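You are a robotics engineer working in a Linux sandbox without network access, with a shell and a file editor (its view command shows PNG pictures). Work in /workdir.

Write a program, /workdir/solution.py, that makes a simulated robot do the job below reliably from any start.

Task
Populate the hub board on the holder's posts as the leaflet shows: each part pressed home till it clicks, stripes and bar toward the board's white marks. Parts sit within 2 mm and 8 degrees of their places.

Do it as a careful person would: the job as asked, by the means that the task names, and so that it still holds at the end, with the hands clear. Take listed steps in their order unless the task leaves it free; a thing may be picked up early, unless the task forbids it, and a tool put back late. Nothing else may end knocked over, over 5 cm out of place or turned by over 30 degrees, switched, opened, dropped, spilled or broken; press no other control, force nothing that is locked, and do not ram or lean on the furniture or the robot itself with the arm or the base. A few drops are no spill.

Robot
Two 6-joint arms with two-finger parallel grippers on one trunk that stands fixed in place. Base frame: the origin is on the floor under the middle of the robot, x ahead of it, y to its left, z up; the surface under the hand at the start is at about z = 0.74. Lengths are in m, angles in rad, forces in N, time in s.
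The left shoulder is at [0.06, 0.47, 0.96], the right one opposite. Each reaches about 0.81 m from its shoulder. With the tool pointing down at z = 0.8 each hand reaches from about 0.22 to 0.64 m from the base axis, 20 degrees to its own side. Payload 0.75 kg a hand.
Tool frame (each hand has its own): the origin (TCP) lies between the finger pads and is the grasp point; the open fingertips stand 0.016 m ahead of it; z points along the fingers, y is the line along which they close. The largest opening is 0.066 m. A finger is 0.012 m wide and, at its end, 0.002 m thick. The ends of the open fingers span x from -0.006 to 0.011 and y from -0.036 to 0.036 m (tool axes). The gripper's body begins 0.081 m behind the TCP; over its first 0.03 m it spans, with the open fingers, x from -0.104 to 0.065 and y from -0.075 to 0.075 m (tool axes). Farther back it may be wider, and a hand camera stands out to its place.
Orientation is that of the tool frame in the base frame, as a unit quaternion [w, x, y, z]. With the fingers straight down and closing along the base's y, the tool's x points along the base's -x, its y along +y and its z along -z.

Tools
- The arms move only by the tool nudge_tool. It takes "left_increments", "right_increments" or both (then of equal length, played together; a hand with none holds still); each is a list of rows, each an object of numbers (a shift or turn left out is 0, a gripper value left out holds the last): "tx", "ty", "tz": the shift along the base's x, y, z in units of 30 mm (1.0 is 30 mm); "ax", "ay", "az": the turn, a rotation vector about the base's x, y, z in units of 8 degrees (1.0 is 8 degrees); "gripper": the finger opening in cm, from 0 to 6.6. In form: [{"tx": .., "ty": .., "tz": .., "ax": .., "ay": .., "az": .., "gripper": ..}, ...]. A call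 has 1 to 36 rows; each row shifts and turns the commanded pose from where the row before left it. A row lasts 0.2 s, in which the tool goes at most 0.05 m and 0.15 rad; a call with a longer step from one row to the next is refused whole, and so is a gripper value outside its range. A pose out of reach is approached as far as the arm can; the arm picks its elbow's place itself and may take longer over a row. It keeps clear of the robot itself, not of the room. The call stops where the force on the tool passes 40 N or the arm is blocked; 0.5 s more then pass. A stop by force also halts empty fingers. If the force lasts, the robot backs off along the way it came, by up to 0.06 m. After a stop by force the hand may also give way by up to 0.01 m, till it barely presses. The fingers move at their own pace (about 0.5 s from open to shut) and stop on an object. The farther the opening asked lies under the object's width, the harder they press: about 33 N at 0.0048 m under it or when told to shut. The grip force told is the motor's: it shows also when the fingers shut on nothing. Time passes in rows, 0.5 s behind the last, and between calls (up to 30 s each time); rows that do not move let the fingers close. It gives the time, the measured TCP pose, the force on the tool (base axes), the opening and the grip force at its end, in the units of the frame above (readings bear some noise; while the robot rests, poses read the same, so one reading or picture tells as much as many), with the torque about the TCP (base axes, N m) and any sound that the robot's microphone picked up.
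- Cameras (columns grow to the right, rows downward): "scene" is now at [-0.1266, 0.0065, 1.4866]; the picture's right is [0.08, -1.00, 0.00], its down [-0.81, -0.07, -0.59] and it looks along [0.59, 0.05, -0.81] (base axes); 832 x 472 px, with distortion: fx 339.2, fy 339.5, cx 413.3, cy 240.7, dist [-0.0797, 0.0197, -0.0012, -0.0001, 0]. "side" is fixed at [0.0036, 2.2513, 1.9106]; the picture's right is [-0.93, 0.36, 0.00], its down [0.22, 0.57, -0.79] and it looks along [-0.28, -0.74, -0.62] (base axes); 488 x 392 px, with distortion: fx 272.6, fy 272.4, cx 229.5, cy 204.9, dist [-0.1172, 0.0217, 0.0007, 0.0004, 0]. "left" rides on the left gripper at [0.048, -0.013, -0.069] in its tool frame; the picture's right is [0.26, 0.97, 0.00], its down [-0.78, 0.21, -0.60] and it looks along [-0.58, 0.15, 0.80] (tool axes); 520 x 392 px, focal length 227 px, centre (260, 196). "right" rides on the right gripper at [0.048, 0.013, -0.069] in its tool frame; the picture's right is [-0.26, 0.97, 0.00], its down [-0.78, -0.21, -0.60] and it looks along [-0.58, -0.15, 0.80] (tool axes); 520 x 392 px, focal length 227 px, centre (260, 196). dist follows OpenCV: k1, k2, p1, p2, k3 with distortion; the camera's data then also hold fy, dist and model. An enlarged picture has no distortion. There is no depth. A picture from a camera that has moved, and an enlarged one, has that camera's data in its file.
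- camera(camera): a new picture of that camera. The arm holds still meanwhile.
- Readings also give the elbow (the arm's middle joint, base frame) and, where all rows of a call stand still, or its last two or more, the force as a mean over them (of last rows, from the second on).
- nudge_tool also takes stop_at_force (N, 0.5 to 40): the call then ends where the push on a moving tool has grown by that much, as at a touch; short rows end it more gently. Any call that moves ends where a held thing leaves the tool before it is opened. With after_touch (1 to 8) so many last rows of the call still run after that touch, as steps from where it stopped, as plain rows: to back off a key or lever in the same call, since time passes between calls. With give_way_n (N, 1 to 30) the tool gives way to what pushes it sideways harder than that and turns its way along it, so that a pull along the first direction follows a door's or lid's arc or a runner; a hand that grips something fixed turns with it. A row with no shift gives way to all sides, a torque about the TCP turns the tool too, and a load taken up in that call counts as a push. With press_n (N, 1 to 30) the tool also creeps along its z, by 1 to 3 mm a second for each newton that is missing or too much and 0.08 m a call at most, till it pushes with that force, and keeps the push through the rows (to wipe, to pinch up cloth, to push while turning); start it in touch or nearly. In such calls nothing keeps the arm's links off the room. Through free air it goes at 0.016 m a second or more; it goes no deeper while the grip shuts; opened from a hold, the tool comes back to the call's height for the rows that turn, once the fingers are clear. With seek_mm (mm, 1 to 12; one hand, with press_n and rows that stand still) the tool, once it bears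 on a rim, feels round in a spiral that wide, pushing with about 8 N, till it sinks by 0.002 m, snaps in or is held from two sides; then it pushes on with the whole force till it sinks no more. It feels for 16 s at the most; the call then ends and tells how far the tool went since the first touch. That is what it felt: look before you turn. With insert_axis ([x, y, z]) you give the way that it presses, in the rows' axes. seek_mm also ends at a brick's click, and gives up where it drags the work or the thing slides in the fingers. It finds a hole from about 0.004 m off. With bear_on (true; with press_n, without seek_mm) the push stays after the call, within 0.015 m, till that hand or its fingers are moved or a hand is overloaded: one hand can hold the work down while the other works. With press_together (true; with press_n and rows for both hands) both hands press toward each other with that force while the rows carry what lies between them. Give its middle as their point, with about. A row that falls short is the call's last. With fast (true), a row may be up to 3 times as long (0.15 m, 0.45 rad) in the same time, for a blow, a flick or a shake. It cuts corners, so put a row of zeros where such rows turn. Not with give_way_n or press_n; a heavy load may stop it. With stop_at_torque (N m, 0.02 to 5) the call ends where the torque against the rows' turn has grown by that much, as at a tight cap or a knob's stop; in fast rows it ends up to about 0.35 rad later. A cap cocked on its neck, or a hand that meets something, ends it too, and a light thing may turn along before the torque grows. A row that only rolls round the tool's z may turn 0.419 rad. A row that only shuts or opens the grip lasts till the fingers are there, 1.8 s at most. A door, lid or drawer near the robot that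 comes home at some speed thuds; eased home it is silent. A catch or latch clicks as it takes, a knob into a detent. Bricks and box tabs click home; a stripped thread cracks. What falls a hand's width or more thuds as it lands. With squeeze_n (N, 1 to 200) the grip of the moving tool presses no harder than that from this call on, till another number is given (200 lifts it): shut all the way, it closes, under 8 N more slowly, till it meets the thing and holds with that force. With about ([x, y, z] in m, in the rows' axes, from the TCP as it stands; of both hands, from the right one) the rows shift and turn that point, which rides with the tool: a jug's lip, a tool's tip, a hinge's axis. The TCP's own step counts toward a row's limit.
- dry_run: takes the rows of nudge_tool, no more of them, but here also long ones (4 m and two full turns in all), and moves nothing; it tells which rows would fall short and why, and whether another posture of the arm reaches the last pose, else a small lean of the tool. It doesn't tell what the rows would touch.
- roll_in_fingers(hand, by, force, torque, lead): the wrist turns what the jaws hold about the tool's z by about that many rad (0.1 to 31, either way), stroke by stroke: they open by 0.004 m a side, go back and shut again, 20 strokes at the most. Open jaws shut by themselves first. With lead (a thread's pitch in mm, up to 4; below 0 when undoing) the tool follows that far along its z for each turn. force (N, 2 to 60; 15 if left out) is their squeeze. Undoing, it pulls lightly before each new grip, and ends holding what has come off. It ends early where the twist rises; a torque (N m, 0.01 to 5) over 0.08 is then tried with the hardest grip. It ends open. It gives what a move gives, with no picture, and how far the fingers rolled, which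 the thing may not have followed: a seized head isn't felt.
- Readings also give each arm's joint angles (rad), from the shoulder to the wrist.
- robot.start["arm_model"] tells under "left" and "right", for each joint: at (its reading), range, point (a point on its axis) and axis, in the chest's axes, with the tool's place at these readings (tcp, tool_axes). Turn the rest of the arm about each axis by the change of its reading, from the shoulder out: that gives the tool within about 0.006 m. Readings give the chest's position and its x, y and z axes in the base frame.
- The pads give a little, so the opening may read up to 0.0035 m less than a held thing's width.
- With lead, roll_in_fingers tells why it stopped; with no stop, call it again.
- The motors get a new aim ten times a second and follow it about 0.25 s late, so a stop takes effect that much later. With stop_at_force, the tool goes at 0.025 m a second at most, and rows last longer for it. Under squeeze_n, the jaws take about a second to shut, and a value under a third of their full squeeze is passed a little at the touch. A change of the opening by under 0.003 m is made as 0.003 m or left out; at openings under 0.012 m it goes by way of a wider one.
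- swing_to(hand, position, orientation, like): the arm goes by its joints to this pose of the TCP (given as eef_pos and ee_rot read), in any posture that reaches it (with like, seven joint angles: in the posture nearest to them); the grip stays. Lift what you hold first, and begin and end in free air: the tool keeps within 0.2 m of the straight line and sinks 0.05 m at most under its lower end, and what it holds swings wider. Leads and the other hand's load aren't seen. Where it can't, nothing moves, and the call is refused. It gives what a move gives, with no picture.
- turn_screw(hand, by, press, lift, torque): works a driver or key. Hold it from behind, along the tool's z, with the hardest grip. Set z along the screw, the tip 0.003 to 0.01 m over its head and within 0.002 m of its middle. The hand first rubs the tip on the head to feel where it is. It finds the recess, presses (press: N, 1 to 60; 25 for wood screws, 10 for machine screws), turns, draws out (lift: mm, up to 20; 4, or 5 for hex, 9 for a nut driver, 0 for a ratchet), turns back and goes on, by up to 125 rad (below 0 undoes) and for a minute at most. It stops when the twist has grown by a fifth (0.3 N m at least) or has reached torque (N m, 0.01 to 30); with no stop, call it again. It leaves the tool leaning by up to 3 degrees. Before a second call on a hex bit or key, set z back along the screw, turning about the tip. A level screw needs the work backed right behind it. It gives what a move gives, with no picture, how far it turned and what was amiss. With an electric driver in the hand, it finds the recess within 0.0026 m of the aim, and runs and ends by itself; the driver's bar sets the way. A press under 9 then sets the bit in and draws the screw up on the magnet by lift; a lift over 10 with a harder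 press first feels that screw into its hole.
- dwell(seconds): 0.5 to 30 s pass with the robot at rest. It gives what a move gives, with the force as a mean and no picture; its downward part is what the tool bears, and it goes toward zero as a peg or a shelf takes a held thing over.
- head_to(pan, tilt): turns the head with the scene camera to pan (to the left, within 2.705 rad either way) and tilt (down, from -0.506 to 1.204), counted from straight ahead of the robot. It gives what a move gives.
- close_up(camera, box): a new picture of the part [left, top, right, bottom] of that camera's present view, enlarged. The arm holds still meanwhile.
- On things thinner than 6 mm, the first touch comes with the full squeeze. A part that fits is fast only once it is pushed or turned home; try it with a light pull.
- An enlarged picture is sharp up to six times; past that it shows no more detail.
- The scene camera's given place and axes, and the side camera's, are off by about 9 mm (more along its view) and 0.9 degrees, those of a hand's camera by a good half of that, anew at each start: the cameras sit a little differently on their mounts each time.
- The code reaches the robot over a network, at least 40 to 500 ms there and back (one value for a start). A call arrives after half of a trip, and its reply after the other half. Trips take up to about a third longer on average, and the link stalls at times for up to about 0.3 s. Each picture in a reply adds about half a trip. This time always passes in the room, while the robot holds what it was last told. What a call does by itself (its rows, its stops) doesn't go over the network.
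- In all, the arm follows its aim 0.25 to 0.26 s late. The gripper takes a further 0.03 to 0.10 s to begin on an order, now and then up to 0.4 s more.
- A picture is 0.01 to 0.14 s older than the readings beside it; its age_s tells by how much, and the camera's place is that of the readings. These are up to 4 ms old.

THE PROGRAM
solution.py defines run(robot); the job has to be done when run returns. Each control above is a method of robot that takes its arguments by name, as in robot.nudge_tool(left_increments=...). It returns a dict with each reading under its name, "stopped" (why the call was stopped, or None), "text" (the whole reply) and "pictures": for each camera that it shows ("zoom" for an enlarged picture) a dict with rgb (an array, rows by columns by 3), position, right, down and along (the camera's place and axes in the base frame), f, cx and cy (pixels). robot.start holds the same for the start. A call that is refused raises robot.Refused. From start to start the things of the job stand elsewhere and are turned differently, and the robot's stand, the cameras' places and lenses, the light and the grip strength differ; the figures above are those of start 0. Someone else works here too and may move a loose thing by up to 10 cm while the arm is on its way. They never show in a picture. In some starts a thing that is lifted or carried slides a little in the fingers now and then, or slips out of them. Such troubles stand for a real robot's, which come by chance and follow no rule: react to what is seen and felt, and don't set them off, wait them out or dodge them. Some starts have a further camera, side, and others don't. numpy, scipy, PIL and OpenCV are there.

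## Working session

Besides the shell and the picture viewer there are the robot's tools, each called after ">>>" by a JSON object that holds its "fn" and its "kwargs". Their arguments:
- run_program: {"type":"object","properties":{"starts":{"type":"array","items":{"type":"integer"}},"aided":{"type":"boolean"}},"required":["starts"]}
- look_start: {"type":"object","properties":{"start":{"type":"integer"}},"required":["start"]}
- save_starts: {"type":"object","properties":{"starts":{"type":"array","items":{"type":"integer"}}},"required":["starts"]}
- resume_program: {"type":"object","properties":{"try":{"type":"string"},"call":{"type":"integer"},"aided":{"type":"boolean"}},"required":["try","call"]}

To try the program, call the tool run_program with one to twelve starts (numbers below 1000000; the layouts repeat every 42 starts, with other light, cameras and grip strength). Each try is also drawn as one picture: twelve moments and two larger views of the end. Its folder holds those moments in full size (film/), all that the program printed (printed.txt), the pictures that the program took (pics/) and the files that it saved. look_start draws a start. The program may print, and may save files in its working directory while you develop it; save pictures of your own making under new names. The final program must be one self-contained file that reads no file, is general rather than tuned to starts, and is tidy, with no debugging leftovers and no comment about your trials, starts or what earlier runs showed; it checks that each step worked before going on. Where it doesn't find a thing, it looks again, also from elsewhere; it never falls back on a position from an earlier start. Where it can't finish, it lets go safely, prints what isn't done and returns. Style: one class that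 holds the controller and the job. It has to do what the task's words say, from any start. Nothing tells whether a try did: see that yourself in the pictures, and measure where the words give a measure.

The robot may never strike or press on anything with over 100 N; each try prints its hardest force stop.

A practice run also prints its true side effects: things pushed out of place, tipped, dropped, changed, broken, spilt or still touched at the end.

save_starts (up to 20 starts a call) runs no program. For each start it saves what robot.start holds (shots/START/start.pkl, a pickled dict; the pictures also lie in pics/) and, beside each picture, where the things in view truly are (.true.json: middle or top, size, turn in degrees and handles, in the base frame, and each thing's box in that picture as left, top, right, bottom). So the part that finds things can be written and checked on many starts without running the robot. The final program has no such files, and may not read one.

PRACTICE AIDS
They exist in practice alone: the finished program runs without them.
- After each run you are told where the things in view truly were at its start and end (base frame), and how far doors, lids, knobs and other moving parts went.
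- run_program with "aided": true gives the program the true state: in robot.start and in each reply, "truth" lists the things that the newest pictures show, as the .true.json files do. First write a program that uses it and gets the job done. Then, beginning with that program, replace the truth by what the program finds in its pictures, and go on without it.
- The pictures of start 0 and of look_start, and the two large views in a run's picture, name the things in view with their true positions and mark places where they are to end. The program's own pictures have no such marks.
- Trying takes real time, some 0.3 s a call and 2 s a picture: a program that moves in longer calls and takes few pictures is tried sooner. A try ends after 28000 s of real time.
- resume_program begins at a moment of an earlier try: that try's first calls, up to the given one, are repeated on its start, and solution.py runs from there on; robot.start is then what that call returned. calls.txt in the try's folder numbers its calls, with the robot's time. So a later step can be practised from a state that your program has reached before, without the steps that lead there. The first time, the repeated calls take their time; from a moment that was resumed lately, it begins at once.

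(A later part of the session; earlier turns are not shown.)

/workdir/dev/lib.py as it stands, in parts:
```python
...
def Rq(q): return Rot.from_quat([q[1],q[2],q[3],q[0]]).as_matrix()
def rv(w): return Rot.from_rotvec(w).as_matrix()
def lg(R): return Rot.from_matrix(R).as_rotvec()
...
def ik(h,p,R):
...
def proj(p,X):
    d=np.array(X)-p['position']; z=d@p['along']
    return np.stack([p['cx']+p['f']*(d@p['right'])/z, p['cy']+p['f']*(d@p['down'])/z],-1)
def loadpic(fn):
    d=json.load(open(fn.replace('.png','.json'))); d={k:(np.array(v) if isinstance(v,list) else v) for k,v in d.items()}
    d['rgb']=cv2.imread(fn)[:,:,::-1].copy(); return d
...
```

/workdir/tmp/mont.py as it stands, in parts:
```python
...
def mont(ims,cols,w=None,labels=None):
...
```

>>> {"fn": "run_program", "kwargs": {"starts": [0]}}

```text
start 0: the program ran to its end; ended at 200 s after 265 calls; force stops 0; side effects: none; picture: runs/009_start0/film.png
truly, at the start (base frame, m): large hub board middle [0.516, 0.145, 0.769], turned -90.0 degrees; upright usb socket middle [0.322, 0.211, 0.753], turned -118.0 degrees; small capacitor middle [0.329, -0.122, 0.754], turned 101.0 degrees; square usb socket middle [0.297, 0.115, 0.755], turned -147.0 degrees; box fuse middle [0.344, 0.031, 0.752], turned -138.0 degrees; small capacitor middle [0.536, -0.104, 0.754], turned -45.0 degrees; large capacitor middle [0.326, -0.052, 0.756], turned 38.0 degrees; upright usb socket middle [0.32, -0.006, 0.753], turned 173.0 degrees; tall crystal middle [0.322, -0.084, 0.752], turned -12.0 degrees; small capacitor middle [0.308, 0.068, 0.754], turned 59.0 degrees; upright usb socket middle [0.477, -0.134, 0.753], turned -34.0 degrees; power jack middle [0.358, 0.077, 0.755],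 turned 143.0 degrees; chip module middle [0.259, -0.167, 0.746], turned 103.0 degrees; small capacitor middle [0.52, -0.248, 0.744], turned -148.0 degrees; box fuse middle [0.441, 0.141, 0.752], turned -164.0 degrees; choke coil middle [0.549, -0.161, 0.756], turned 37.0 degrees
truly, at the end (base frame, m): large hub board middle [0.516, 0.145, 0.769], turned -90.0 degrees; upright usb socket middle [0.322, 0.211, 0.753], turned -118.0 degrees; small capacitor middle [0.329, -0.122, 0.754], turned 101.0 degrees; box fuse middle [0.609, 0.183, 0.742], turned -11.0 degrees; square usb socket middle [0.297, 0.115, 0.755], turned -147.0 degrees; large capacitor middle [0.326, -0.052, 0.756], turned 38.0 degrees; upright usb socket middle [0.32, -0.006, 0.753], turned 173.0 degrees; upright usb socket middle [0.477, -0.134, 0.753], turned -34.0 degrees; box fuse middle [0.444, -0.233, 0.744], turned -1.0 degrees; power jack middle [0.358, 0.077, 0.755], turned 143.0 degrees; chip module middle [0.259, -0.167, 0.746], turned 103.0 degrees; small capacitor middle [0.52, -0.248, 0.744], turned -148.0 degrees; choke coil middle [0.549, -0.161, 0.756], turned 37.0 degrees; upright usb socket middle [0.286, -0.234, 0.747], turned -9.0 degrees; board holder middle [0.471, -0.005, 0.761], turned -90.0 degrees; hub kit board middle [0.441, -0.005, 0.752], turned -90.0 degrees
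right t 2.9 p [ 0.3503 -0.3493  1.0029] err mm [0.3 0.7 2.9] deg [ 0.2  0.6 -0.3] F [9.0, 4.1, 3.3] gap 0.0659 0.1  
left t 5.8 p [0.4589 0.0217 0.9026] err mm [-2.1  2.7 -2.4] deg [0.  0.6 0. ] F [-11.6, 12.3, -2.0] gap 0.0659 0.0  
left t 12.5 p [0.5238 0.1543 0.8509] err mm [ -2.4   3.3 -14. ] deg [0.1 1.6 0.3] F [14.2, -9.1, -1.4] gap 0.0659 0.1
```

```bash
cd /workdir; cat > tmp/rect.py <<'EOF'
import sys; sys.path.insert(0,'dev'); sys.path.insert(0,'tmp')
from lib import *; from mont import mont
def mosaic(L,f=1137.):
    # common virtual picture for a set of enlargements taken from one pose
    cx,cy=260*5,196*5; W,H=2600,1300
    out=np.zeros((H,W,3),np.uint8)
    for p in L:
        k=f/p['f']; M=np.array([[k,0,cx-k*p['cx']+0.5*(k-1)],[0,k,cy-k*p['cy']+0.5*(k-1)]])
        w=cv2.warpAffine(p['rgb'],M,(W,H),flags=cv2.INTER_CUBIC); m=cv2.warpAffine(np.full(p['rgb'].shape[:2],255,np.uint8),M,(W,H))
        m=cv2.erode(m,np.ones((5,5),np.uint8))==255
        out[m]=w[m]
    d=dict(L[0]); d.update(rgb=out,f=f,cx=cx,cy=cy); return d
if __name__=='__main__':
    l9=pickle.load(open('runs/009_start0/log.pkl','rb')); l8=pickle.load(open('runs/008_start0/log.pkl','rb'))
    M={'board':mosaic(l9['board']),'holder':mosaic(l9['holder']),'foamL':mosaic(l8['foamL']),'foamR':mosaic(l8['foamR'])}
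    pickle.dump(M,open('tmp/mos.pkl','wb'))
    cv2.imwrite('tmp/m.png',mont([m['rgb'][:1000,700:1900,::-1] for m in M.values()],2,750))
EOF
python3 tmp/rect.py
```

```text
(no output)
```

View /workdir/tmp/m.png

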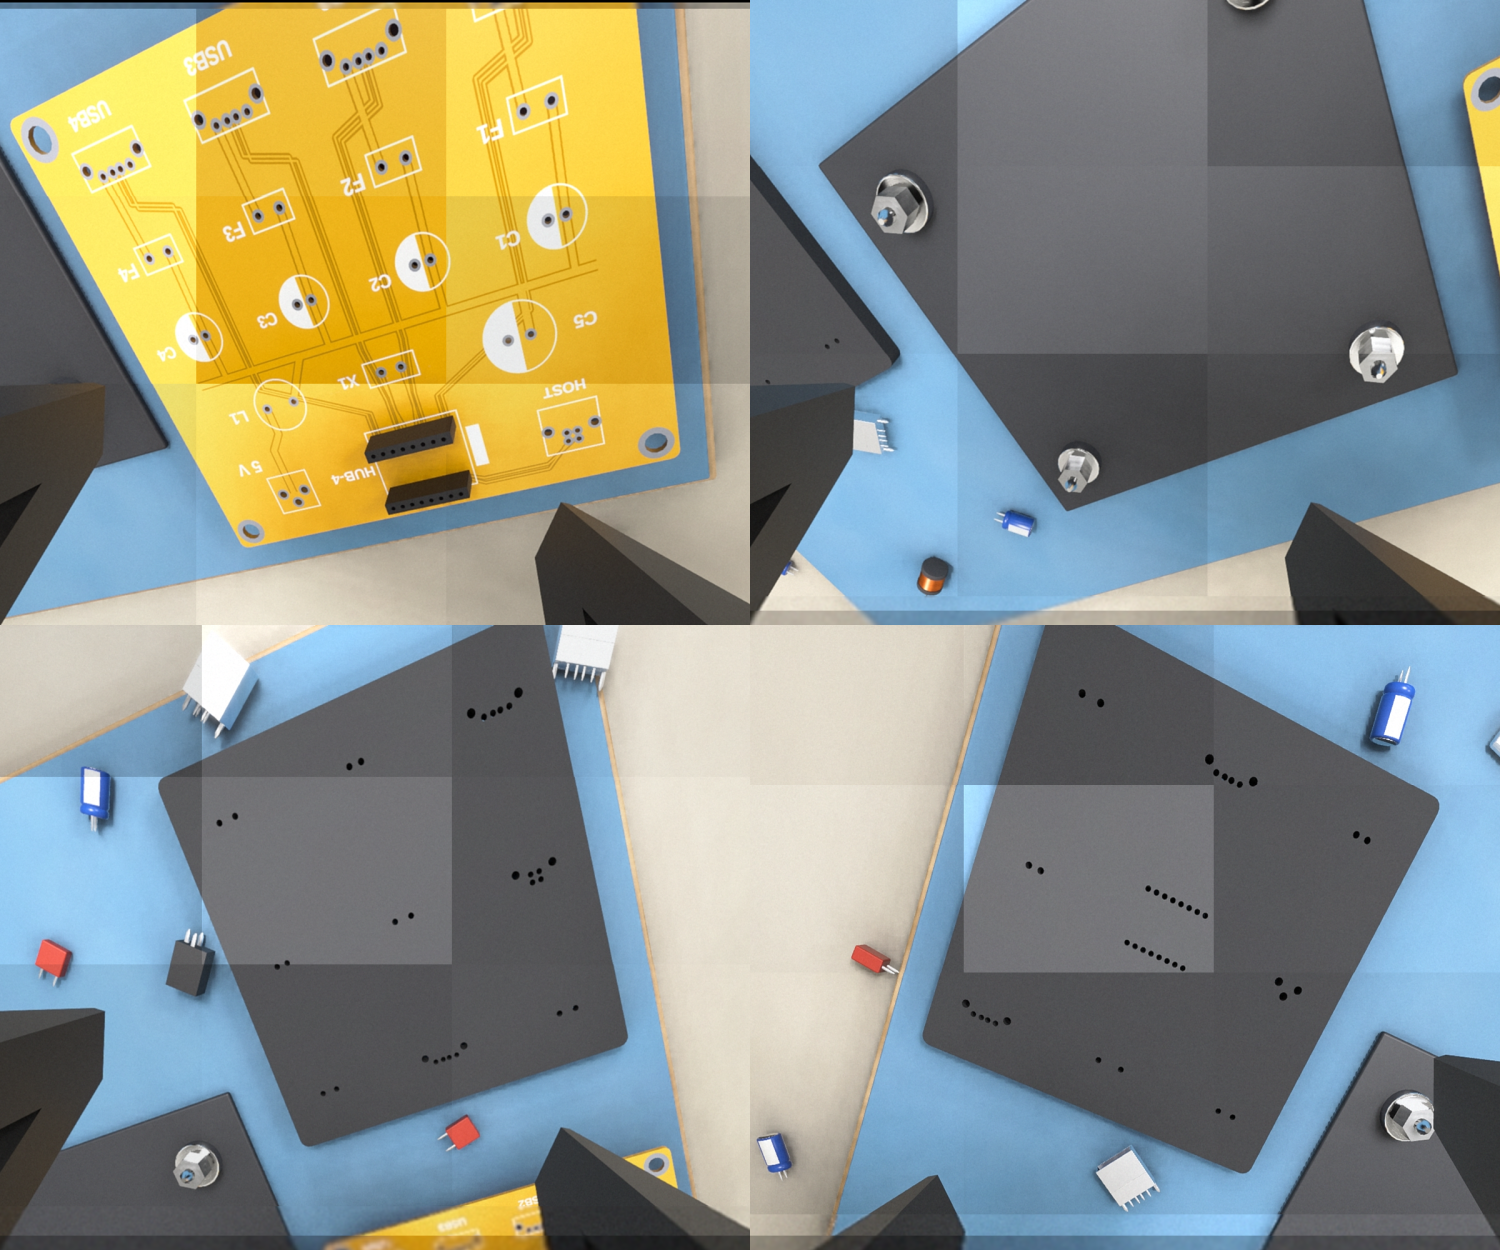

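```bash
cd /workdir; cat > tmp/rect2.py <<'EOF'
import sys; sys.path.insert(0,'dev'); sys.path.insert(0,'tmp')
from lib import *
from scipy.optimize import least_squares
M=pickle.load(open('tmp/mos.pkl','rb')); p=M['board']; im=p['rgb']
K=np.array([[p['f'],0,p['cx']-.5],[0,p['f'],p['cy']-.5],[0,0,1]])
# rough: corner holes and a few pads
s=1.6
pts=np.array([[40,139],[251,531],[656,442],[520,336],[280,405]])*s+[700,0]
obj=np.array([[55,-50,0],[55,50,0],[-55,50,0],[-30,13,0],[30,13,0]],float)
ok,r,t=cv2.solvePnP(obj[:3],pts[:3],K,None,flags=cv2.SOLVEPNP_SQPNP)
# edges of the board
f=im.astype(float); yel=(f[...,0]-f[...,2])/(f.sum(2)+1)
from scipy.ndimage import map_coordinates
def pr(x,X): 
    Y=X@rv(x[:3]).T+x[3:6]; return (Y@K.T)[:,:2]/Y[:,2:]
Rw=np.c_[p['right'],p['down'],p['along']]; Rb=np.array([[0,1,0],[-1,0,0],[0,0,1.]])
x=np.r_[lg(Rw.T@Rb),Rw.T@(np.array([.516,.145,.7656])-p['position'])*1000]
x=least_squares(lambda x:(pr(x,obj[:3])-pts[:3]).ravel(),x).x
g=np.mgrid[0:1200,0:1300].astype(float); X=np.c_[(g[1].ravel()-650)/10,(600-g[0].ravel())/10,0*g[0].ravel()]
uv=pr(x,X).reshape(1200,1300,2).astype(np.float32)
o=cv2.remap(im,uv[...,0],uv[...,1],cv2.INTER_CUBIC)[:,:,::-1].copy()
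for k in range(-60,61,10):
    for l in range(-60,61,10): cv2.circle(o,(650+k*10,600-l*10),2,(255,0,255),-1)
    cv2.putText(o,str(k),(640+k*10,15),0,.5,(0,0,255)); cv2.putText(o,str(k),(2,605-k*10),0,.5,(0,0,255))
cv2.imwrite('tmp/m.png',o); np.save('tmp/x.npy',x)
EOF
python3 tmp/rect2.py
```

```text
(no output)
```

View /workdir/tmp/m.png

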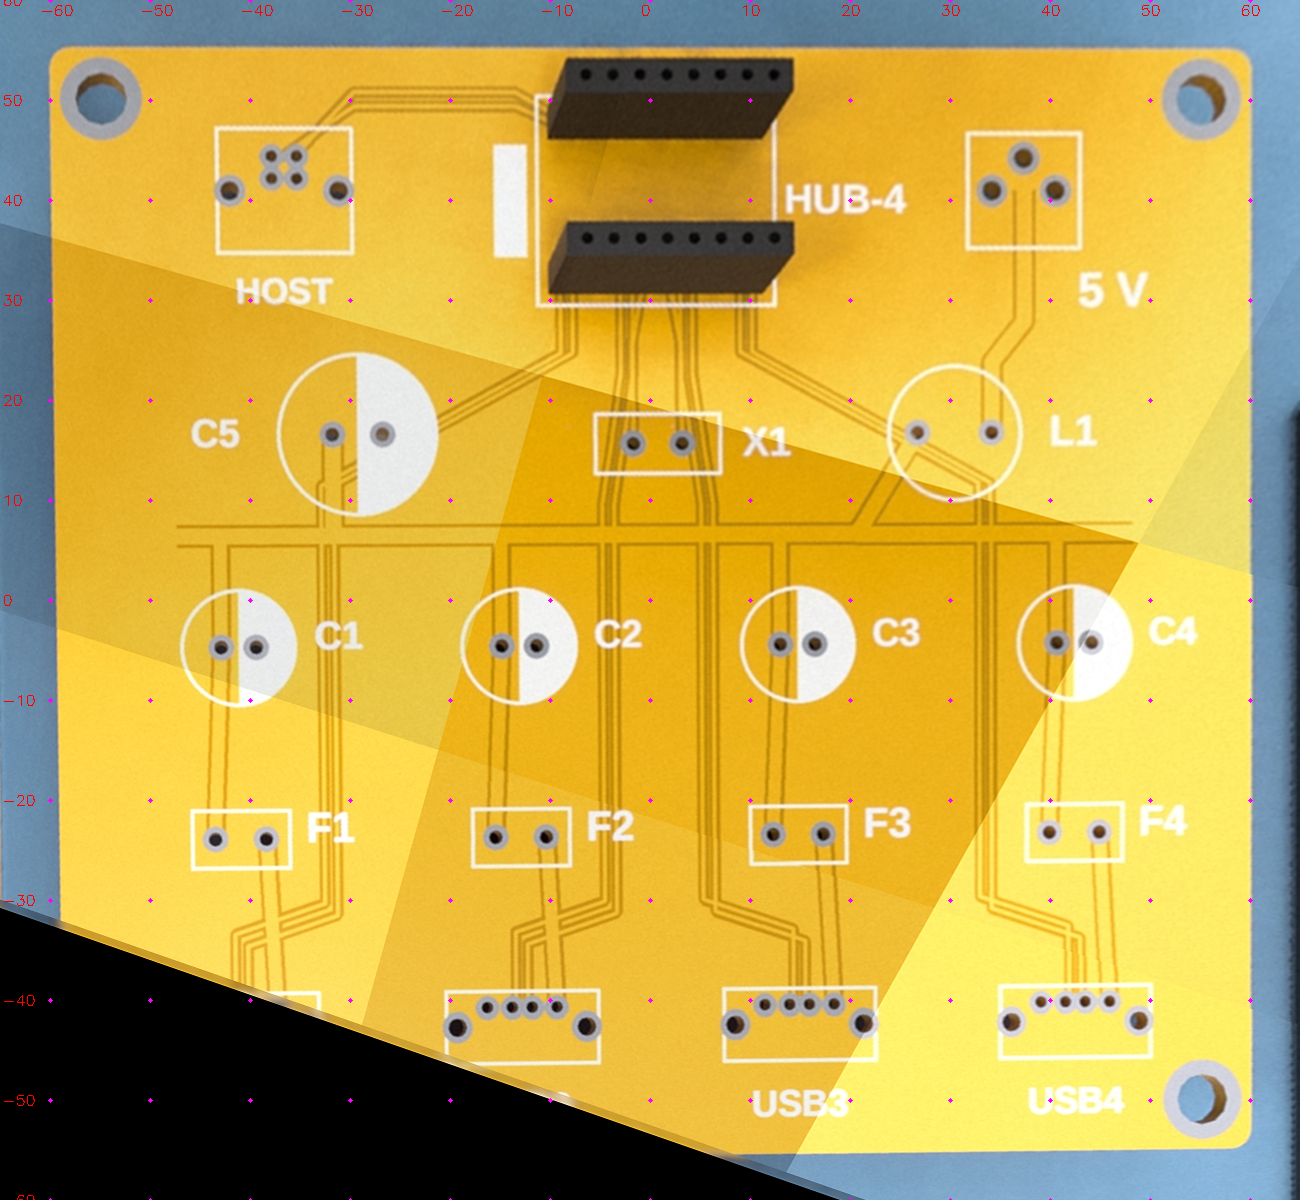

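```bash
cd /workdir; cat > tmp/rect3.py <<'EOF'
import sys; sys.path.insert(0,'dev'); sys.path.insert(0,'tmp')
from lib import *
from scipy.optimize import least_squares
from scipy.ndimage import map_coordinates
M=pickle.load(open('tmp/mos.pkl','rb')); p=M['board']; im=p['rgb']
K=np.array([[p['f'],0,p['cx']-.5],[0,p['f'],p['cy']-.5],[0,0,1]])
def pr(x,X): 
    Y=X@rv(x[:3]).T+x[3:6]; return (Y@K.T)[:,:2]/Y[:,2:]
x=np.load('tmp/x.npy')
P={'m1':(55,-50,2.5),'m2':(55,50,2.5),'m3':(-55,50,2.5)}
def add(n,c,offs):
    for i,o in enumerate(offs): P[n+str(i)]=(c[0]+o[0],c[1]+o[1],o[2])
for k,u in enumerate((-42,-14,14,42)):
    add(f'F{k}_',(u,-24),[(-2.54,0,.65),(2.54,0,.65)]); add(f'C{k}_',(u,-5),[(-1.75,0,.65),(1.75,0,.65)])
    if k: add(f'U{k}_',(u,-43),[(-6.5,0,.9),(6.5,0,.9),(-3.5,2,.55),(-1,2,.55),(1,2,.55),(3.5,2,.55)])
add('C5_',(-30,16),[(-2.5,0,.65),(2.5,0,.65)]); add('X_',(0,15),[(-2.44,0,.65),(2.44,0,.65)]); add('L_',(30,16),[(-3.75,0,.65),(3.75,0,.65)])
add('H_',(-37,41),[(-5.5,0,.9),(5.5,0,.9),(-1.25,1.1,.5),(1.25,1.1,.5),(-1.25,3.3,.5),(1.25,3.3,.5)]); add('J_',(37,41),[(-3.2,0,.9),(3.2,0,.9),(0,3.2,.9)])
g=im.astype(float).sum(2)
def meas(x,c,r):
    c=np.array(c,float); a=np.arange(32)*np.pi/16; d=np.c_[np.cos(a),np.sin(a)]
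    if r<2:
        gg=np.mgrid[-15:16,-15:16].reshape(2,-1).T*0.1; uv=pr(x,np.c_[c+gg,0*gg[:,0]]); v=cv2.GaussianBlur(map_coordinates(g,uv.T[::-1],order=1).reshape(31,31),(0,0),4).ravel(); v=v+1e4*(np.hypot(*gg.T)>1.2); c=c+gg[v.argmin()]
    for it in range(3):
        t=np.linspace(r*0.5,r*1.4,40); X=c+d[:,None]*t[None,:,None]; uv=pr(x,np.c_[X.reshape(-1,2),np.zeros(32*40)])
        v=map_coordinates(g,uv.T[::-1],order=1).reshape(32,40); dv=cv2.GaussianBlur(np.gradient(v,axis=1),(7,1),2); e=c+d*t[dv.argmax(1)][:,None]
        s=least_squares(lambda y:np.hypot(*(e-y[:2]).T)-y[2],np.r_[c,r],loss='soft_l1',f_scale=0.03).x; c=s[:2]
    return s
for it in range(3):
    m={k:meas(x,v[:2],v[2]) for k,v in P.items()}
    uv=pr(x,np.array([[*v[:2],0] for v in m.values()])); O=np.array([[*v[:2],0] for v in P.values()])
    x=least_squares(lambda x:(pr(x,O)-uv).ravel(),x,loss='soft_l1',f_scale=0.5).x
for k,v in P.items(): print(k,v[:2],np.round(m[k]-[v[0],v[1],0],2),end='; ')
np.save('tmp/x2.npy',x)
# header holes: height and place
def back(uv,h):
    R=rv(x[:3]); o=-R.T@x[3:]; d=R.T@np.linalg.solve(K,[*uv,1]); return o+d*(h-o[2])/d[2]
x0=np.load('tmp/x.npy')
for px in [(587,238),(775,238),(586,74),(774,74),(568,221),(794,221),(794,252),(566,58),(794,58),(794,90),(549,293),(762,293),(548,139),(762,139)]:
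    uv=pr(x0,np.array([[(px[0]-650)/10,(600-px[1])/10,0]]))[0]; print('\n',px,[np.round(back(uv,h)[:2],2) for h in (0,8,8.5,9)],end='')
Rw=np.c_[p['right'],p['down'],p['along']]; Rb=np.array([[0,1,0],[-1,0,0],[0,0,1.]])
print('\ncam true',Rb@(-rv(x[:3]).T@x[3:])/1000+[.516,.145,.7656],p['position'],np.degrees(lg(Rb@rv(x[:3]).T@Rw.T)))
EOF
python3 tmp/rect3.py
```

```text
m1 (55, -50) [-0.27 -0.95  2.47]; m2 (55, 50) [ 0.58 -0.18  2.49]; m3 (-55, 50) [-0.22 -0.12  2.52]; F0_0 (-44.54, -24) [ 0.01 -0.03  0.64]; F0_1 (-39.46, -24) [ 0.02 -0.01  0.64]; C0_0 (-43.75, -5) [-0.02  0.14  0.66]; C0_1 (-40.25, -5) [-0.02  0.15  0.65]; F1_0 (-16.54, -24) [0.08 0.01 0.63]; F1_1 (-11.46, -24) [0.08 0.   0.64]; C1_0 (-15.75, -5) [0.07 0.15 0.63]; C1_1 (-12.25, -5) [0.07 0.16 0.63]; U1_0 (-20.5, -43) [ 0.03 -0.04  0.89]; U1_1 (-7.5, -43) [ 0.01 -0.03  0.9 ]; U1_2 (-17.5, -41) [ 0.02 -0.04  0.54]; U1_3 (-15, -41) [ 0.03 -0.03  0.56]; U1_4 (-13, -41) [ 0.03 -0.03  0.55]; U1_5 (-10.5, -41) [ 0.03 -0.03  0.54]; F2_0 (11.46, -24) [0.02 0.07 0.63]; F2_1 (16.54, -24) [0.   0.07 0.64]; C2_0 (12.25, -5) [0.12 0.18 0.62]; C2_1 (15.75, -5) [0.12 0.15 0.63]; U2_0 (7.5, -43) [-0.03 -0.01  0.89]; U2_1 (20.5, -43) [-0.06 -0.    0.9 ]; U2_2 (10.5, -41) [-0.03 -0.01  0.55]; U2_3 (13, -41) [-0.03 -0.    0.54]; U2_4 (15, -41) [-0.04  0.    0.54]; U2_5 (17.5, -41) [-0.04  0.01  0.54]; F3_0 (39.46, -24) [-0.02  0.08  0.61]; F3_1 (44.54, -24) [-0.04  0.08  0.63]; C3_0 (40.25, -5) [0.13 0.17 0.62]; C3_1 (43.75, -5) [0.16 0.18 0.63]; U3_0 (35.5, -43) [-0.08  0.    0.89]; U3_1 (48.5, -43) [-0.13  0.01  0.89]; U3_2 (38.5, -41) [-0.06  0.    0.53]; U3_3 (41, -41) [-0.08 -0.    0.52]; U3_4 (43, -41) [-0.09  0.02  0.53]; U3_5 (45.5, -41) [-0.09  0.01  0.54]; C5_0 (-32.5, 16) [0.   0.34 0.64]; C5_1 (-27.5, 16) [0.03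 0.35 0.67]; X_0 (-2.44, 15) [0.18 0.36 0.63]; X_1 (2.44, 15) [0.21 0.36 0.62]; L_0 (26.25, 16) [0.2  0.38 0.62]; L_1 (33.75, 16) [0.19 0.33 0.61]; H_0 (-42.5, 41) [-0.02 -0.29  0.89]; H_1 (-31.5, 41) [-0.11 -0.3   0.88]; H_2 (-38.25, 42.1) [-0.06 -0.16  0.54]; H_3 (-35.75, 42.1) [-0.05 -0.19  0.54]; H_4 (-38.25, 44.3) [-0.06 -0.13  0.52]; H_5 (-35.75, 44.3) [-0.05 -0.12  0.53]; J_0 (33.8, 41) [ 0.41 -0.34  0.91]; J_1 (40.2, 41) [ 0.41 -0.32  0.91]; J_2 (37, 44.2) [ 0.45 -0.24  0.92]; 
 (587, 238) [array([-6.69, 35.92]), array([-8.58, 31.99]), array([-8.7 , 31.75]), array([-8.82, 31.5 ])]
 (775, 238) [array([12.25, 35.9 ]), array([ 9.42, 31.98]), array([ 9.24, 31.73]), array([ 9.07, 31.49])]
 (586, 74) [array([-6.64, 52.34]), array([-8.53, 47.6 ]), array([-8.65, 47.31]), array([-8.77, 47.01])]
 (774, 74) [array([12.31, 52.36]), array([ 9.47, 47.62]), array([ 9.3 , 47.32]), array([ 9.12, 47.02])]
 (568, 221) [array([-8.59, 37.62]), array([-10.38,  33.61]), array([-10.5 ,  33.36]), array([-10.61,  33.11])]
 (794, 221) [array([14.19, 37.6 ]), array([11.26, 33.6 ]), array([11.08, 33.35]), array([10.89, 33.09])]
 (794, 252) [array([14.16, 34.49]), array([11.23, 30.64]), array([11.05, 30.4 ]), array([10.87, 30.16])]
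 (566, 58) [array([-8.63, 53.94]), array([-10.43,  49.12]), array([-10.54,  48.82]), array([-10.65,  48.52])]
 (794, 58) [array([14.34, 53.96]), array([11.41, 49.14]), array([11.22, 48.84]), array([11.04, 48.54])]
 (794, 90) [array([14.31, 50.75]), array([11.38, 46.09]), array([11.2, 45.8]), array([11.01, 45.51])]
 (549, 293) [array([-10.57,  30.41]), array([-12.26,  26.77]), array([-12.37,  26.54]), array([-12.48,  26.31])]
 (762, 293) [array([10.89, 30.38]), array([ 8.12, 26.73]), array([ 7.95, 26.5 ]), array([ 7.78, 26.28])]
 (548, 139) [array([-10.52,  45.83]), array([-12.22,  41.42]), array([-12.33,  41.14]), array([-12.43,  40.87])]
 (762, 139) [array([11.04, 45.83]), array([ 8.26, 41.42]), array([ 8.09, 41.14]), array([ 7.92, 40.87])]
cam true [0.473  0.1897 0.9265] [0.4752 0.1805 0.9153] [-3.9702  0.5924  2.2394]
```

```bash
cd /workdir; cat >> tmp/rect3.py <<'EOF'
print()
names=list(P); grp=lambda k:{'F':0,'U':1,'X':3,'L':4,'H':5,'J':6}.get(k[0], 4 if k[:2]=='C5' else 2) if k[0]!='m' else -1
G=np.array([grp(k) for k in names]); 
def res(y):
    O2=O.copy(); O2[:,1]+=np.r_[y[6:13],0][G]; 
    O2[G==5,0]-=y[13]; O2[G==6,0]+=y[13]; O2[G==4,0]+=np.sign(O2[G==4,0])*y[14]
    return (pr(y[:6],O2)-uv0).ravel()
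uv0=pr(x,np.array([[*v[:2],0] for v in m.values()]))
s=least_squares(res,np.r_[x,np.zeros(9)],loss='soft_l1',f_scale=0.3); print('rows F U C X L H J, du',s.x[6:],np.abs(s.fun).mean(),np.abs(s.fun).max())
x=s.x[:6]
for k,u in zip(names,uv0):
    if k[0] in 'mHJXL' or k[:2] in('U2','F2','C2','C5'): print(k,np.round(back(u,0)[:2],2),end=' ')
for px in [(587,238),(775,238),(586,74),(774,74),(568,221),(794,221),(794,252),(549,293),(762,293),(548,139)]:
    uv=pr(x0,np.array([[(px[0]-650)/10,(600-px[1])/10,0]]))[0]; print('\n',px,[np.round(back(uv,h)[:2],2) for h in (0,8,8.5)],end='')
EOF
python3 tmp/rect3.py | sed -n '/^rows/,$p'
```

```text
rows F U C X L H J, du [ 0.9925  0.9568  1.0256  1.0545  1.0323  0.1307  0.1057  0.0163 -0.0189] 0.14999416784924896 0.6689313600584796
m1 [ 54.97 -50.07] m2 [55.02 50.13] m3 [-55.01  50.05] F2_0 [ 11.42 -22.98] F2_1 [ 16.5  -22.98] C2_0 [12.25 -3.96] C2_1 [15.74 -3.99] U2_0 [  7.48 -42.04] U2_1 [ 20.49 -42.05] U2_2 [ 10.48 -40.04] U2_3 [ 12.99 -40.04] U2_4 [ 14.98 -40.03] U2_5 [ 17.49 -40.03] C5_0 [-32.5   17.01] C5_1 [-27.5   17.02] X_0 [-2.41 16.05] X_1 [ 2.48 16.05] L_0 [26.2  17.07] L_1 [33.67 17.03] H_0 [-42.44  41.05] H_1 [-31.62  41.05] H_2 [-38.27  42.26] H_3 [-35.77  42.24] H_4 [-38.27  44.45] H_5 [-35.77  44.46] J_0 [33.81 41.08] J_1 [40.18 41.1 ] J_2 [37.01 44.33] 
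 (587, 238) [array([-6.87, 36.36]), array([-8.79, 32.58]), array([-8.91, 32.34])]
 (775, 238) [array([11.97, 36.35]), array([ 9.11, 32.58]), array([ 8.94, 32.34])]
 (586, 74) [array([-6.85, 52.53]), array([-8.77, 47.94]), array([-8.89, 47.66])]
 (774, 74) [array([11.96, 52.57]), array([ 9.11, 47.98]), array([ 8.93, 47.69])]
 (568, 221) [array([-8.76, 38.04]), array([-10.58,  34.17]), array([-10.7 ,  33.93])]
 (794, 221) [array([13.89, 38.04]), array([10.94, 34.18]), array([10.75, 33.93])]
 (794, 252) [array([13.88, 34.97]), array([10.92, 31.26]), array([10.74, 31.03])]
 (549, 293) [array([-10.71,  30.93]), array([-12.44,  27.42]), array([-12.55,  27.2 ])]
 (762, 293) [array([10.64, 30.91]), array([ 7.84, 27.4 ]), array([ 7.67, 27.18])]
 (548, 139) [array([-10.69,  46.12]), array([-12.42,  41.86]), array([-12.53,  41.59])]
```

```bash
cd /workdir; cat > dev/board.py <<'EOF'
from lib import *
from scipy.ndimage import map_coordinates
from scipy.optimize import least_squares
PINS={'fuse':[(-2.54,0),(2.54,0)],'scap':[(-1.75,0),(1.75,0)],'lcap':[(-2.5,0),(2.5,0)],'xtal':[(-2.44,0),(2.44,0)],'coil':[(-3.75,0),(3.75,0)],
 'usb':[(-6.5,0),(6.5,0),(-3.5,2),(-1,2),(1,2),(3.5,2)],'host':[(-5.4,0),(5.4,0),(-1.25,1.2),(1.25,1.2),(-1.25,3.4),(1.25,3.4)],'jack':[(-3.2,0),(3.2,0),(0,3.2)]}
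SEATS=[('xtal',0,16)]+[(k,u,v) for k,v in(('fuse',-23),('scap',-4),('usb',-42)) for u in(-42,-14,14,42)]+[('lcap',-30,17),('coil',30,17),('host',-37,41),('jack',37,41)]
HOLES=np.array([(u+a,v+b,0) for k,u,v in SEATS for a,b in PINS[k]])*1e-3
Rb=np.array([[0,1,0],[-1,0,0],[0,0,1.]])
def campose_board(p,tb,R0=None,t0=None):
    # camera pose in the world from dark holes
    Rc=np.c_[p['right'],p['down'],p['along']] if R0 is None else R0; tc=p['position'] if t0 is None else t0
    X=HOLES@Rb.T+tb
    g=p['rgb'][...,0].astype(np.float32); d=cv2.GaussianBlur(g,(0,0),3)-cv2.GaussianBlur(g,(0,0),1.2)
    def pr(x): 
        Y=(X-tc-x[3:])@(rv(x[:3])@Rc); return Y[:,:2]/Y[:,2:]*p['f']+[p['cx']-.5,p['cy']-.5]
    x=np.zeros(6); uv=pr(x); H,W=g.shape
    best=max(((map_coordinates(d,(uv+[a,b]).T[::-1],order=1).sum(),a,b) for a in range(-14,15) for b in range(-14,15))); uv=uv+best[1:]
    for rad in (3,2,2):
        I=[];U=[]
        for i,(u,v) in enumerate(np.round(uv).astype(int)):
            if not(6<u<W-6 and 6<v<H-6): continue
            w=d[v-rad:v+rad+1,u-rad:u+rad+1]; b,a=np.unravel_index(w.argmax(),w.shape); a+=u-rad; b+=v-rad
            if d[b,a]<12: continue
            I.append(i); U.append((a+(d[b,a-1]-d[b,a+1])/2/(d[b,a-1]+d[b,a+1]-2*d[b,a]-1e-6),b+(d[b-1,a]-d[b+1,a])/2/(d[b-1,a]+d[b+1,a]-2*d[b,a]-1e-6)))
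        s=least_squares(lambda x:(pr(x)[I]-U).ravel(),x,loss='soft_l1',f_scale=0.3,x_scale=[.01]*3+[.001]*3); x=s.x; uv=pr(x)
    return rv(x[:3])@Rc,tc+x[3:],len(I),np.median(np.abs(s.fun))
EOF
cat > tmp/steps.py <<'EOF'
import sys; sys.path.insert(0,'dev')
from board import *
L=pickle.load(open('runs/009_start0/log.pkl','rb'))['steps']
dR=rv(np.radians([-3.97,0.59,2.24])); dt=np.array([-.002,.009,.011]); h='left'
rows=[]
for s in L:
    p=s['pic']; Rc=np.c_[p['right'],p['down'],p['along']]
    R,t,n,e=campose_board(p,np.array([.516,.145,.7656]),dR@Rc,p['position']+dt); dR=R@Rc.T; dt=t-p['position']
    r=s['r']; pm,Rm=np.array(r['left_eef_pos']),Rq(r['left_ee_rot']); qm=ik(h,pm,Rm); qa=np.array(r['left_joint angles'])[[0,1,3,4,5,6]]
    Rt=dR@Rm; pt=t+dR@(pm-p['position']); qt=ik(h,pt,Rt)
    rows.append(np.r_[s['j'],s['qc'],qm,qa,qt if qt is not None else qm*np.nan,pt-pm,n,e])
A=np.array(rows); np.save('tmp/steps.npy',A)
print(A[:,-2].mean(),A[:,-1].mean())
W,H=1500,1100; im=np.full((H,W,3),255,np.uint8)
def plot(k,ys,cols,name):
    y0=k*120+10; lo=min(np.nanmin(y) for y in ys); hi=max(np.nanmax(y) for y in ys)
    for y,c in zip(ys,cols): cv2.polylines(im,[np.c_[np.arange(len(y))*12+40,y0+110-(np.nan_to_num(y,nan=lo)-lo)/(hi-lo)*110].astype(np.int32)],False,c,1,cv2.LINE_AA)
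    cv2.putText(im,f'{name} {lo*1e3:.1f}..{hi*1e3:.1f}',(2,y0+10),0,.45,(0,0,0))
for j in range(6):
    off=np.nanmedian(A[:,19+j]-A[:,7+j]); plot(j,[A[:,1+j],A[:,7+j],A[:,19+j]-off],[(0,0,0),(255,0,0),(0,0,255)],f'q{j} off {off*1e3:.1f}')
    print(j,'cmd-meas range',np.percentile(A[:,1+j]-A[:,7+j],[0,5,50,95,100])*1e3,'read-ik',np.std(A[:,13+j]-A[:,7+j])*1e3)
for j in range(3): plot(6+j,[A[:,25+j]],[(0,100,0)],'true-read '+'xyz'[j])
cv2.imwrite('tmp/m.png',im)
EOF
python3 tmp/steps.py
```

```text
49.19166666666667 0.05965596873934977
0 cmd-meas range [0.8689 2.588  5.5408 8.5055 9.4087] read-ik 0.5586790923935204
1 cmd-meas range [-26.2013 -15.4083  -1.817    1.4524  11.8835] read-ik 0.9456501837942342
2 cmd-meas range [-24.6236 -19.4779 -14.9212  -9.9391  -5.3648] read-ik 1.7903259357383634
3 cmd-meas range [-20.468  -17.1528 -12.9493  -9.0989  -5.471 ] read-ik 1.025397319965094
4 cmd-meas range [-7.1764 -1.4503  5.801  12.1826 15.9703] read-ik 1.5996165552426895
5 cmd-meas range [ 1.0874  5.134   8.2173 14.1374 19.2595] read-ik 1.2419932748074154
```

View /workdir/tmp/m.png

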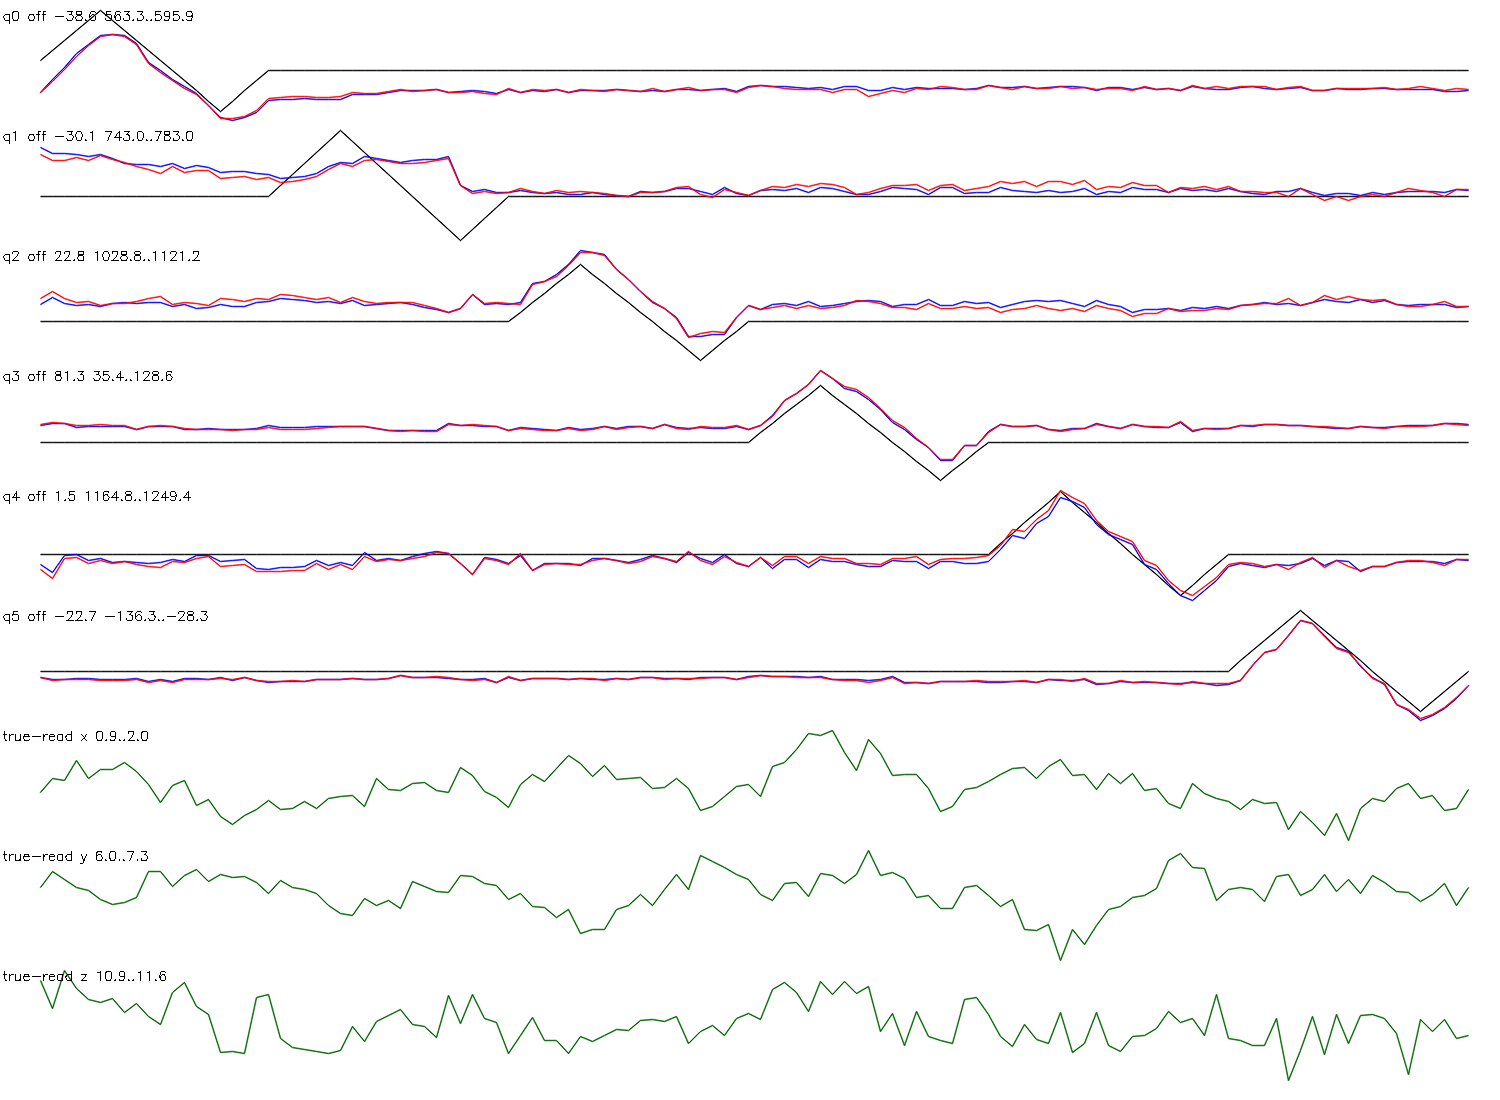

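```bash
cd /workdir; cat > tmp/rect4.py <<'EOF'
import sys; sys.path.insert(0,'dev')
from board import *
p=loadpic('runs/005_start0/pics/004_zoom.png')
kit=np.array([.441,-.005,0]); 
obj=np.array([[-220,150,750],[220,150,750],[220,-150,750],[-220,-150,750],[-205,125,765.6],[-95,125,765.6],[-95,25,765.6],[-205,25,765.6]])*1e-3@Rb.T+kit
uv=np.array([[157,99.5],[673,92],[743,409],[99,420],[167,105],[300,103],[293,199],[150,201]])+.5
Rc=np.c_[p['right'],p['down'],p['along']]
def pr(x,X):
    Y=(X-p['position']-x[3:])@(rv(x[:3])@Rc); return Y[:,:2]/Y[:,2:]*p['f']+[p['cx'],p['cy']]
s=least_squares(lambda x:(pr(x,obj)-uv).ravel(),np.zeros(6)); x=s.x; print(x,s.fun.round(1))
def back(u,z):
    d=rv(x[:3])@Rc@[(u[0]+.5-p['cx'])/p['f'],(u[1]+.5-p['cy'])/p['f'],1]; o=p['position']+x[3:]
    return ((o+d*(z-o[2])/d[2]-kit)@Rb*1e3)[:2].round(1)
for z in(.758,.760): print(z,[back(u,z) for u in[(143,247),(293,247),(284,385),(121,388),(540,209),(684,207),(711,337),(551,340)]])
print([back(u,.753) for u in[(324,137),(508,135),(519,275),(317,277)]])
M=pickle.load(open('tmp/mos.pkl','rb'))
for name,ctr in(('foamL',(-150,-70)),('foamR',(150,-40))):
    q=M[name]; g=q['rgb'].astype(np.float32).sum(2); b=cv2.medianBlur(q['rgb'].sum(2).clip(0,765).__floordiv__(3).astype(np.uint8),31)*3.+1
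    m=((g/b<0.4)&(b>120)&(b<400)).astype(np.uint8); n,l,st,ce=cv2.connectedComponentsWithStats(m)
    P=np.array([np.r_[c,s[4]] for c,s in zip(ce,st) if 15<s[4]<250 and max(s[2:4])<22]); print(name,len(P))
    Rq_=np.c_[q['right'],q['down'],q['along']]; d=np.c_[(P[:,:2]+.5-[q['cx'],q['cy']])/q['f'],np.ones(len(P))]@Rq_.T
    X=q['position']+d*((.759-q['position'][2])/d[:,2:]); print(((X-kit)@Rb*1e3)[:,:2].round(1).tolist())
    np.save(f'tmp/{name}.npy',P)
g=np.mgrid[0:960,0:1400].astype(float); X=np.c_[(g[1].ravel()-700)/3,(480-g[0].ravel())/3,0*g[0].ravel()+759]*1e-3@Rb.T+kit
u=pr(x,X).reshape(960,1400,2).astype(np.float32)-.5
o=cv2.remap(p['rgb'],u[...,0],u[...,1],cv2.INTER_CUBIC)[:,:,::-1].copy(); o=(255*(o/255)**0.6).astype(np.uint8)
for k in range(-200,201,50):
    for l in range(-150,151,50): cv2.circle(o,(700+k*3,480-l*3),2,(255,0,255),-1)
cv2.imwrite('tmp/m.png',o)
EOF
python3 tmp/rect4.py
```

```text
[ 0.001  -0.0013 -0.0171 -0.0047  0.0044  0.0065] [-0.8 -2.2 -1.2 -1.2  0.4  0.3 -1.4 -0.7  0.5  1.2  0.5  1.5  1.   0.5  1.1  0.5]
0.758 [array([-207.2,  -12.5]), array([-94.2, -14.4]), array([ -94. , -130.7]), array([-205.6, -131.1]), array([95.1, 18.4]), array([206.8,  18.5]), array([206.2, -97.8]), array([ 92.6, -98.3])]
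0.76 [array([-206.7,  -13.9]), array([-93.9, -15.9]), array([ -93.8, -131.9]), array([-205.1, -132.3]), array([94.8, 16.9]), array([206.2,  16.9]), array([205.6, -99. ]), array([ 92.4, -99.5])]
[array([-75.3,  99.9]), array([76.1, 99.5]), array([ 74.7, -39.2]), array([-75.4, -38.4])]
foamL 32
[[-204.1, -104.0], [-201.2, -102.2], [-198.8, -102.2], [-191.6, -104.3], [-196.9, -102.3], [-194.5, -102.4], [-161.6, -105.0], [-158.3, -105.1], [-125.3, -106.0], [-120.7, -106.1], [-202.0, -64.2], [-198.0, -63.2], [-191.6, -64.6], [-195.6, -63.3], [-197.9, -61.1], [-195.5, -61.2], [-161.0, -65.7], [-156.2, -65.9], [-123.0, -67.2], [-119.8, -67.3], [-198.2, -23.8], [-193.3, -24.2], [-163.6, -25.7], [-160.6, -23.8], [-151.1, -26.4], [-158.2, -24.0], [-156.2, -24.1], [-153.9, -24.2], [-122.0, -27.7], [-117.5, -27.9], [-359.8, 172.1], [-142.2, 116.6]]
foamR 56
[[177.9, -82.5], [172.9, -82.4], [142.1, -81.5], [139.2, -79.5], [136.7, -79.5], [134.7, -79.4], [129.2, -81.3], [132.3, -79.4], [24.6, -121.7], [41.6, -106.8], [97.6, -80.5], [39.0, -102.9], [94.1, -80.4], [178.5, -40.8], [175.0, -40.7], [145.5, -47.5], [143.0, -47.4], [140.5, -47.4], [137.9, -47.3], [135.4, -47.2], [132.8, -47.1], [130.3, -47.1], [127.8, -47.0], [146.0, -32.3], [143.4, -32.2], [140.9, -32.1], [138.3, -32.1], [135.8, -32.0], [133.3, -31.9], [130.7, -31.9], [128.2, -31.8], [100.2, -38.7], [93.8, -38.5], [-43.0, -92.0], [97.1, -35.4], [-45.3, -88.6], [184.5, 0.7], [181.6, 2.9], [179.0, 2.9], [177.1, 3.0], [171.5, 1.1], [174.6, 3.1], [64.2, -35.1], [141.8, 2.1], [134.4, 2.4], [-88.9, -79.5], [-102.2, -83.6], [-96.7, -81.2], [-84.5, -74.4], [-93.8, -78.0], [-107.2, -79.1], [100.6, 3.4], [95.5, 3.5], [90.9, 91.9], [-61.4, 79.2], [-59.6, 81.3]]
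```

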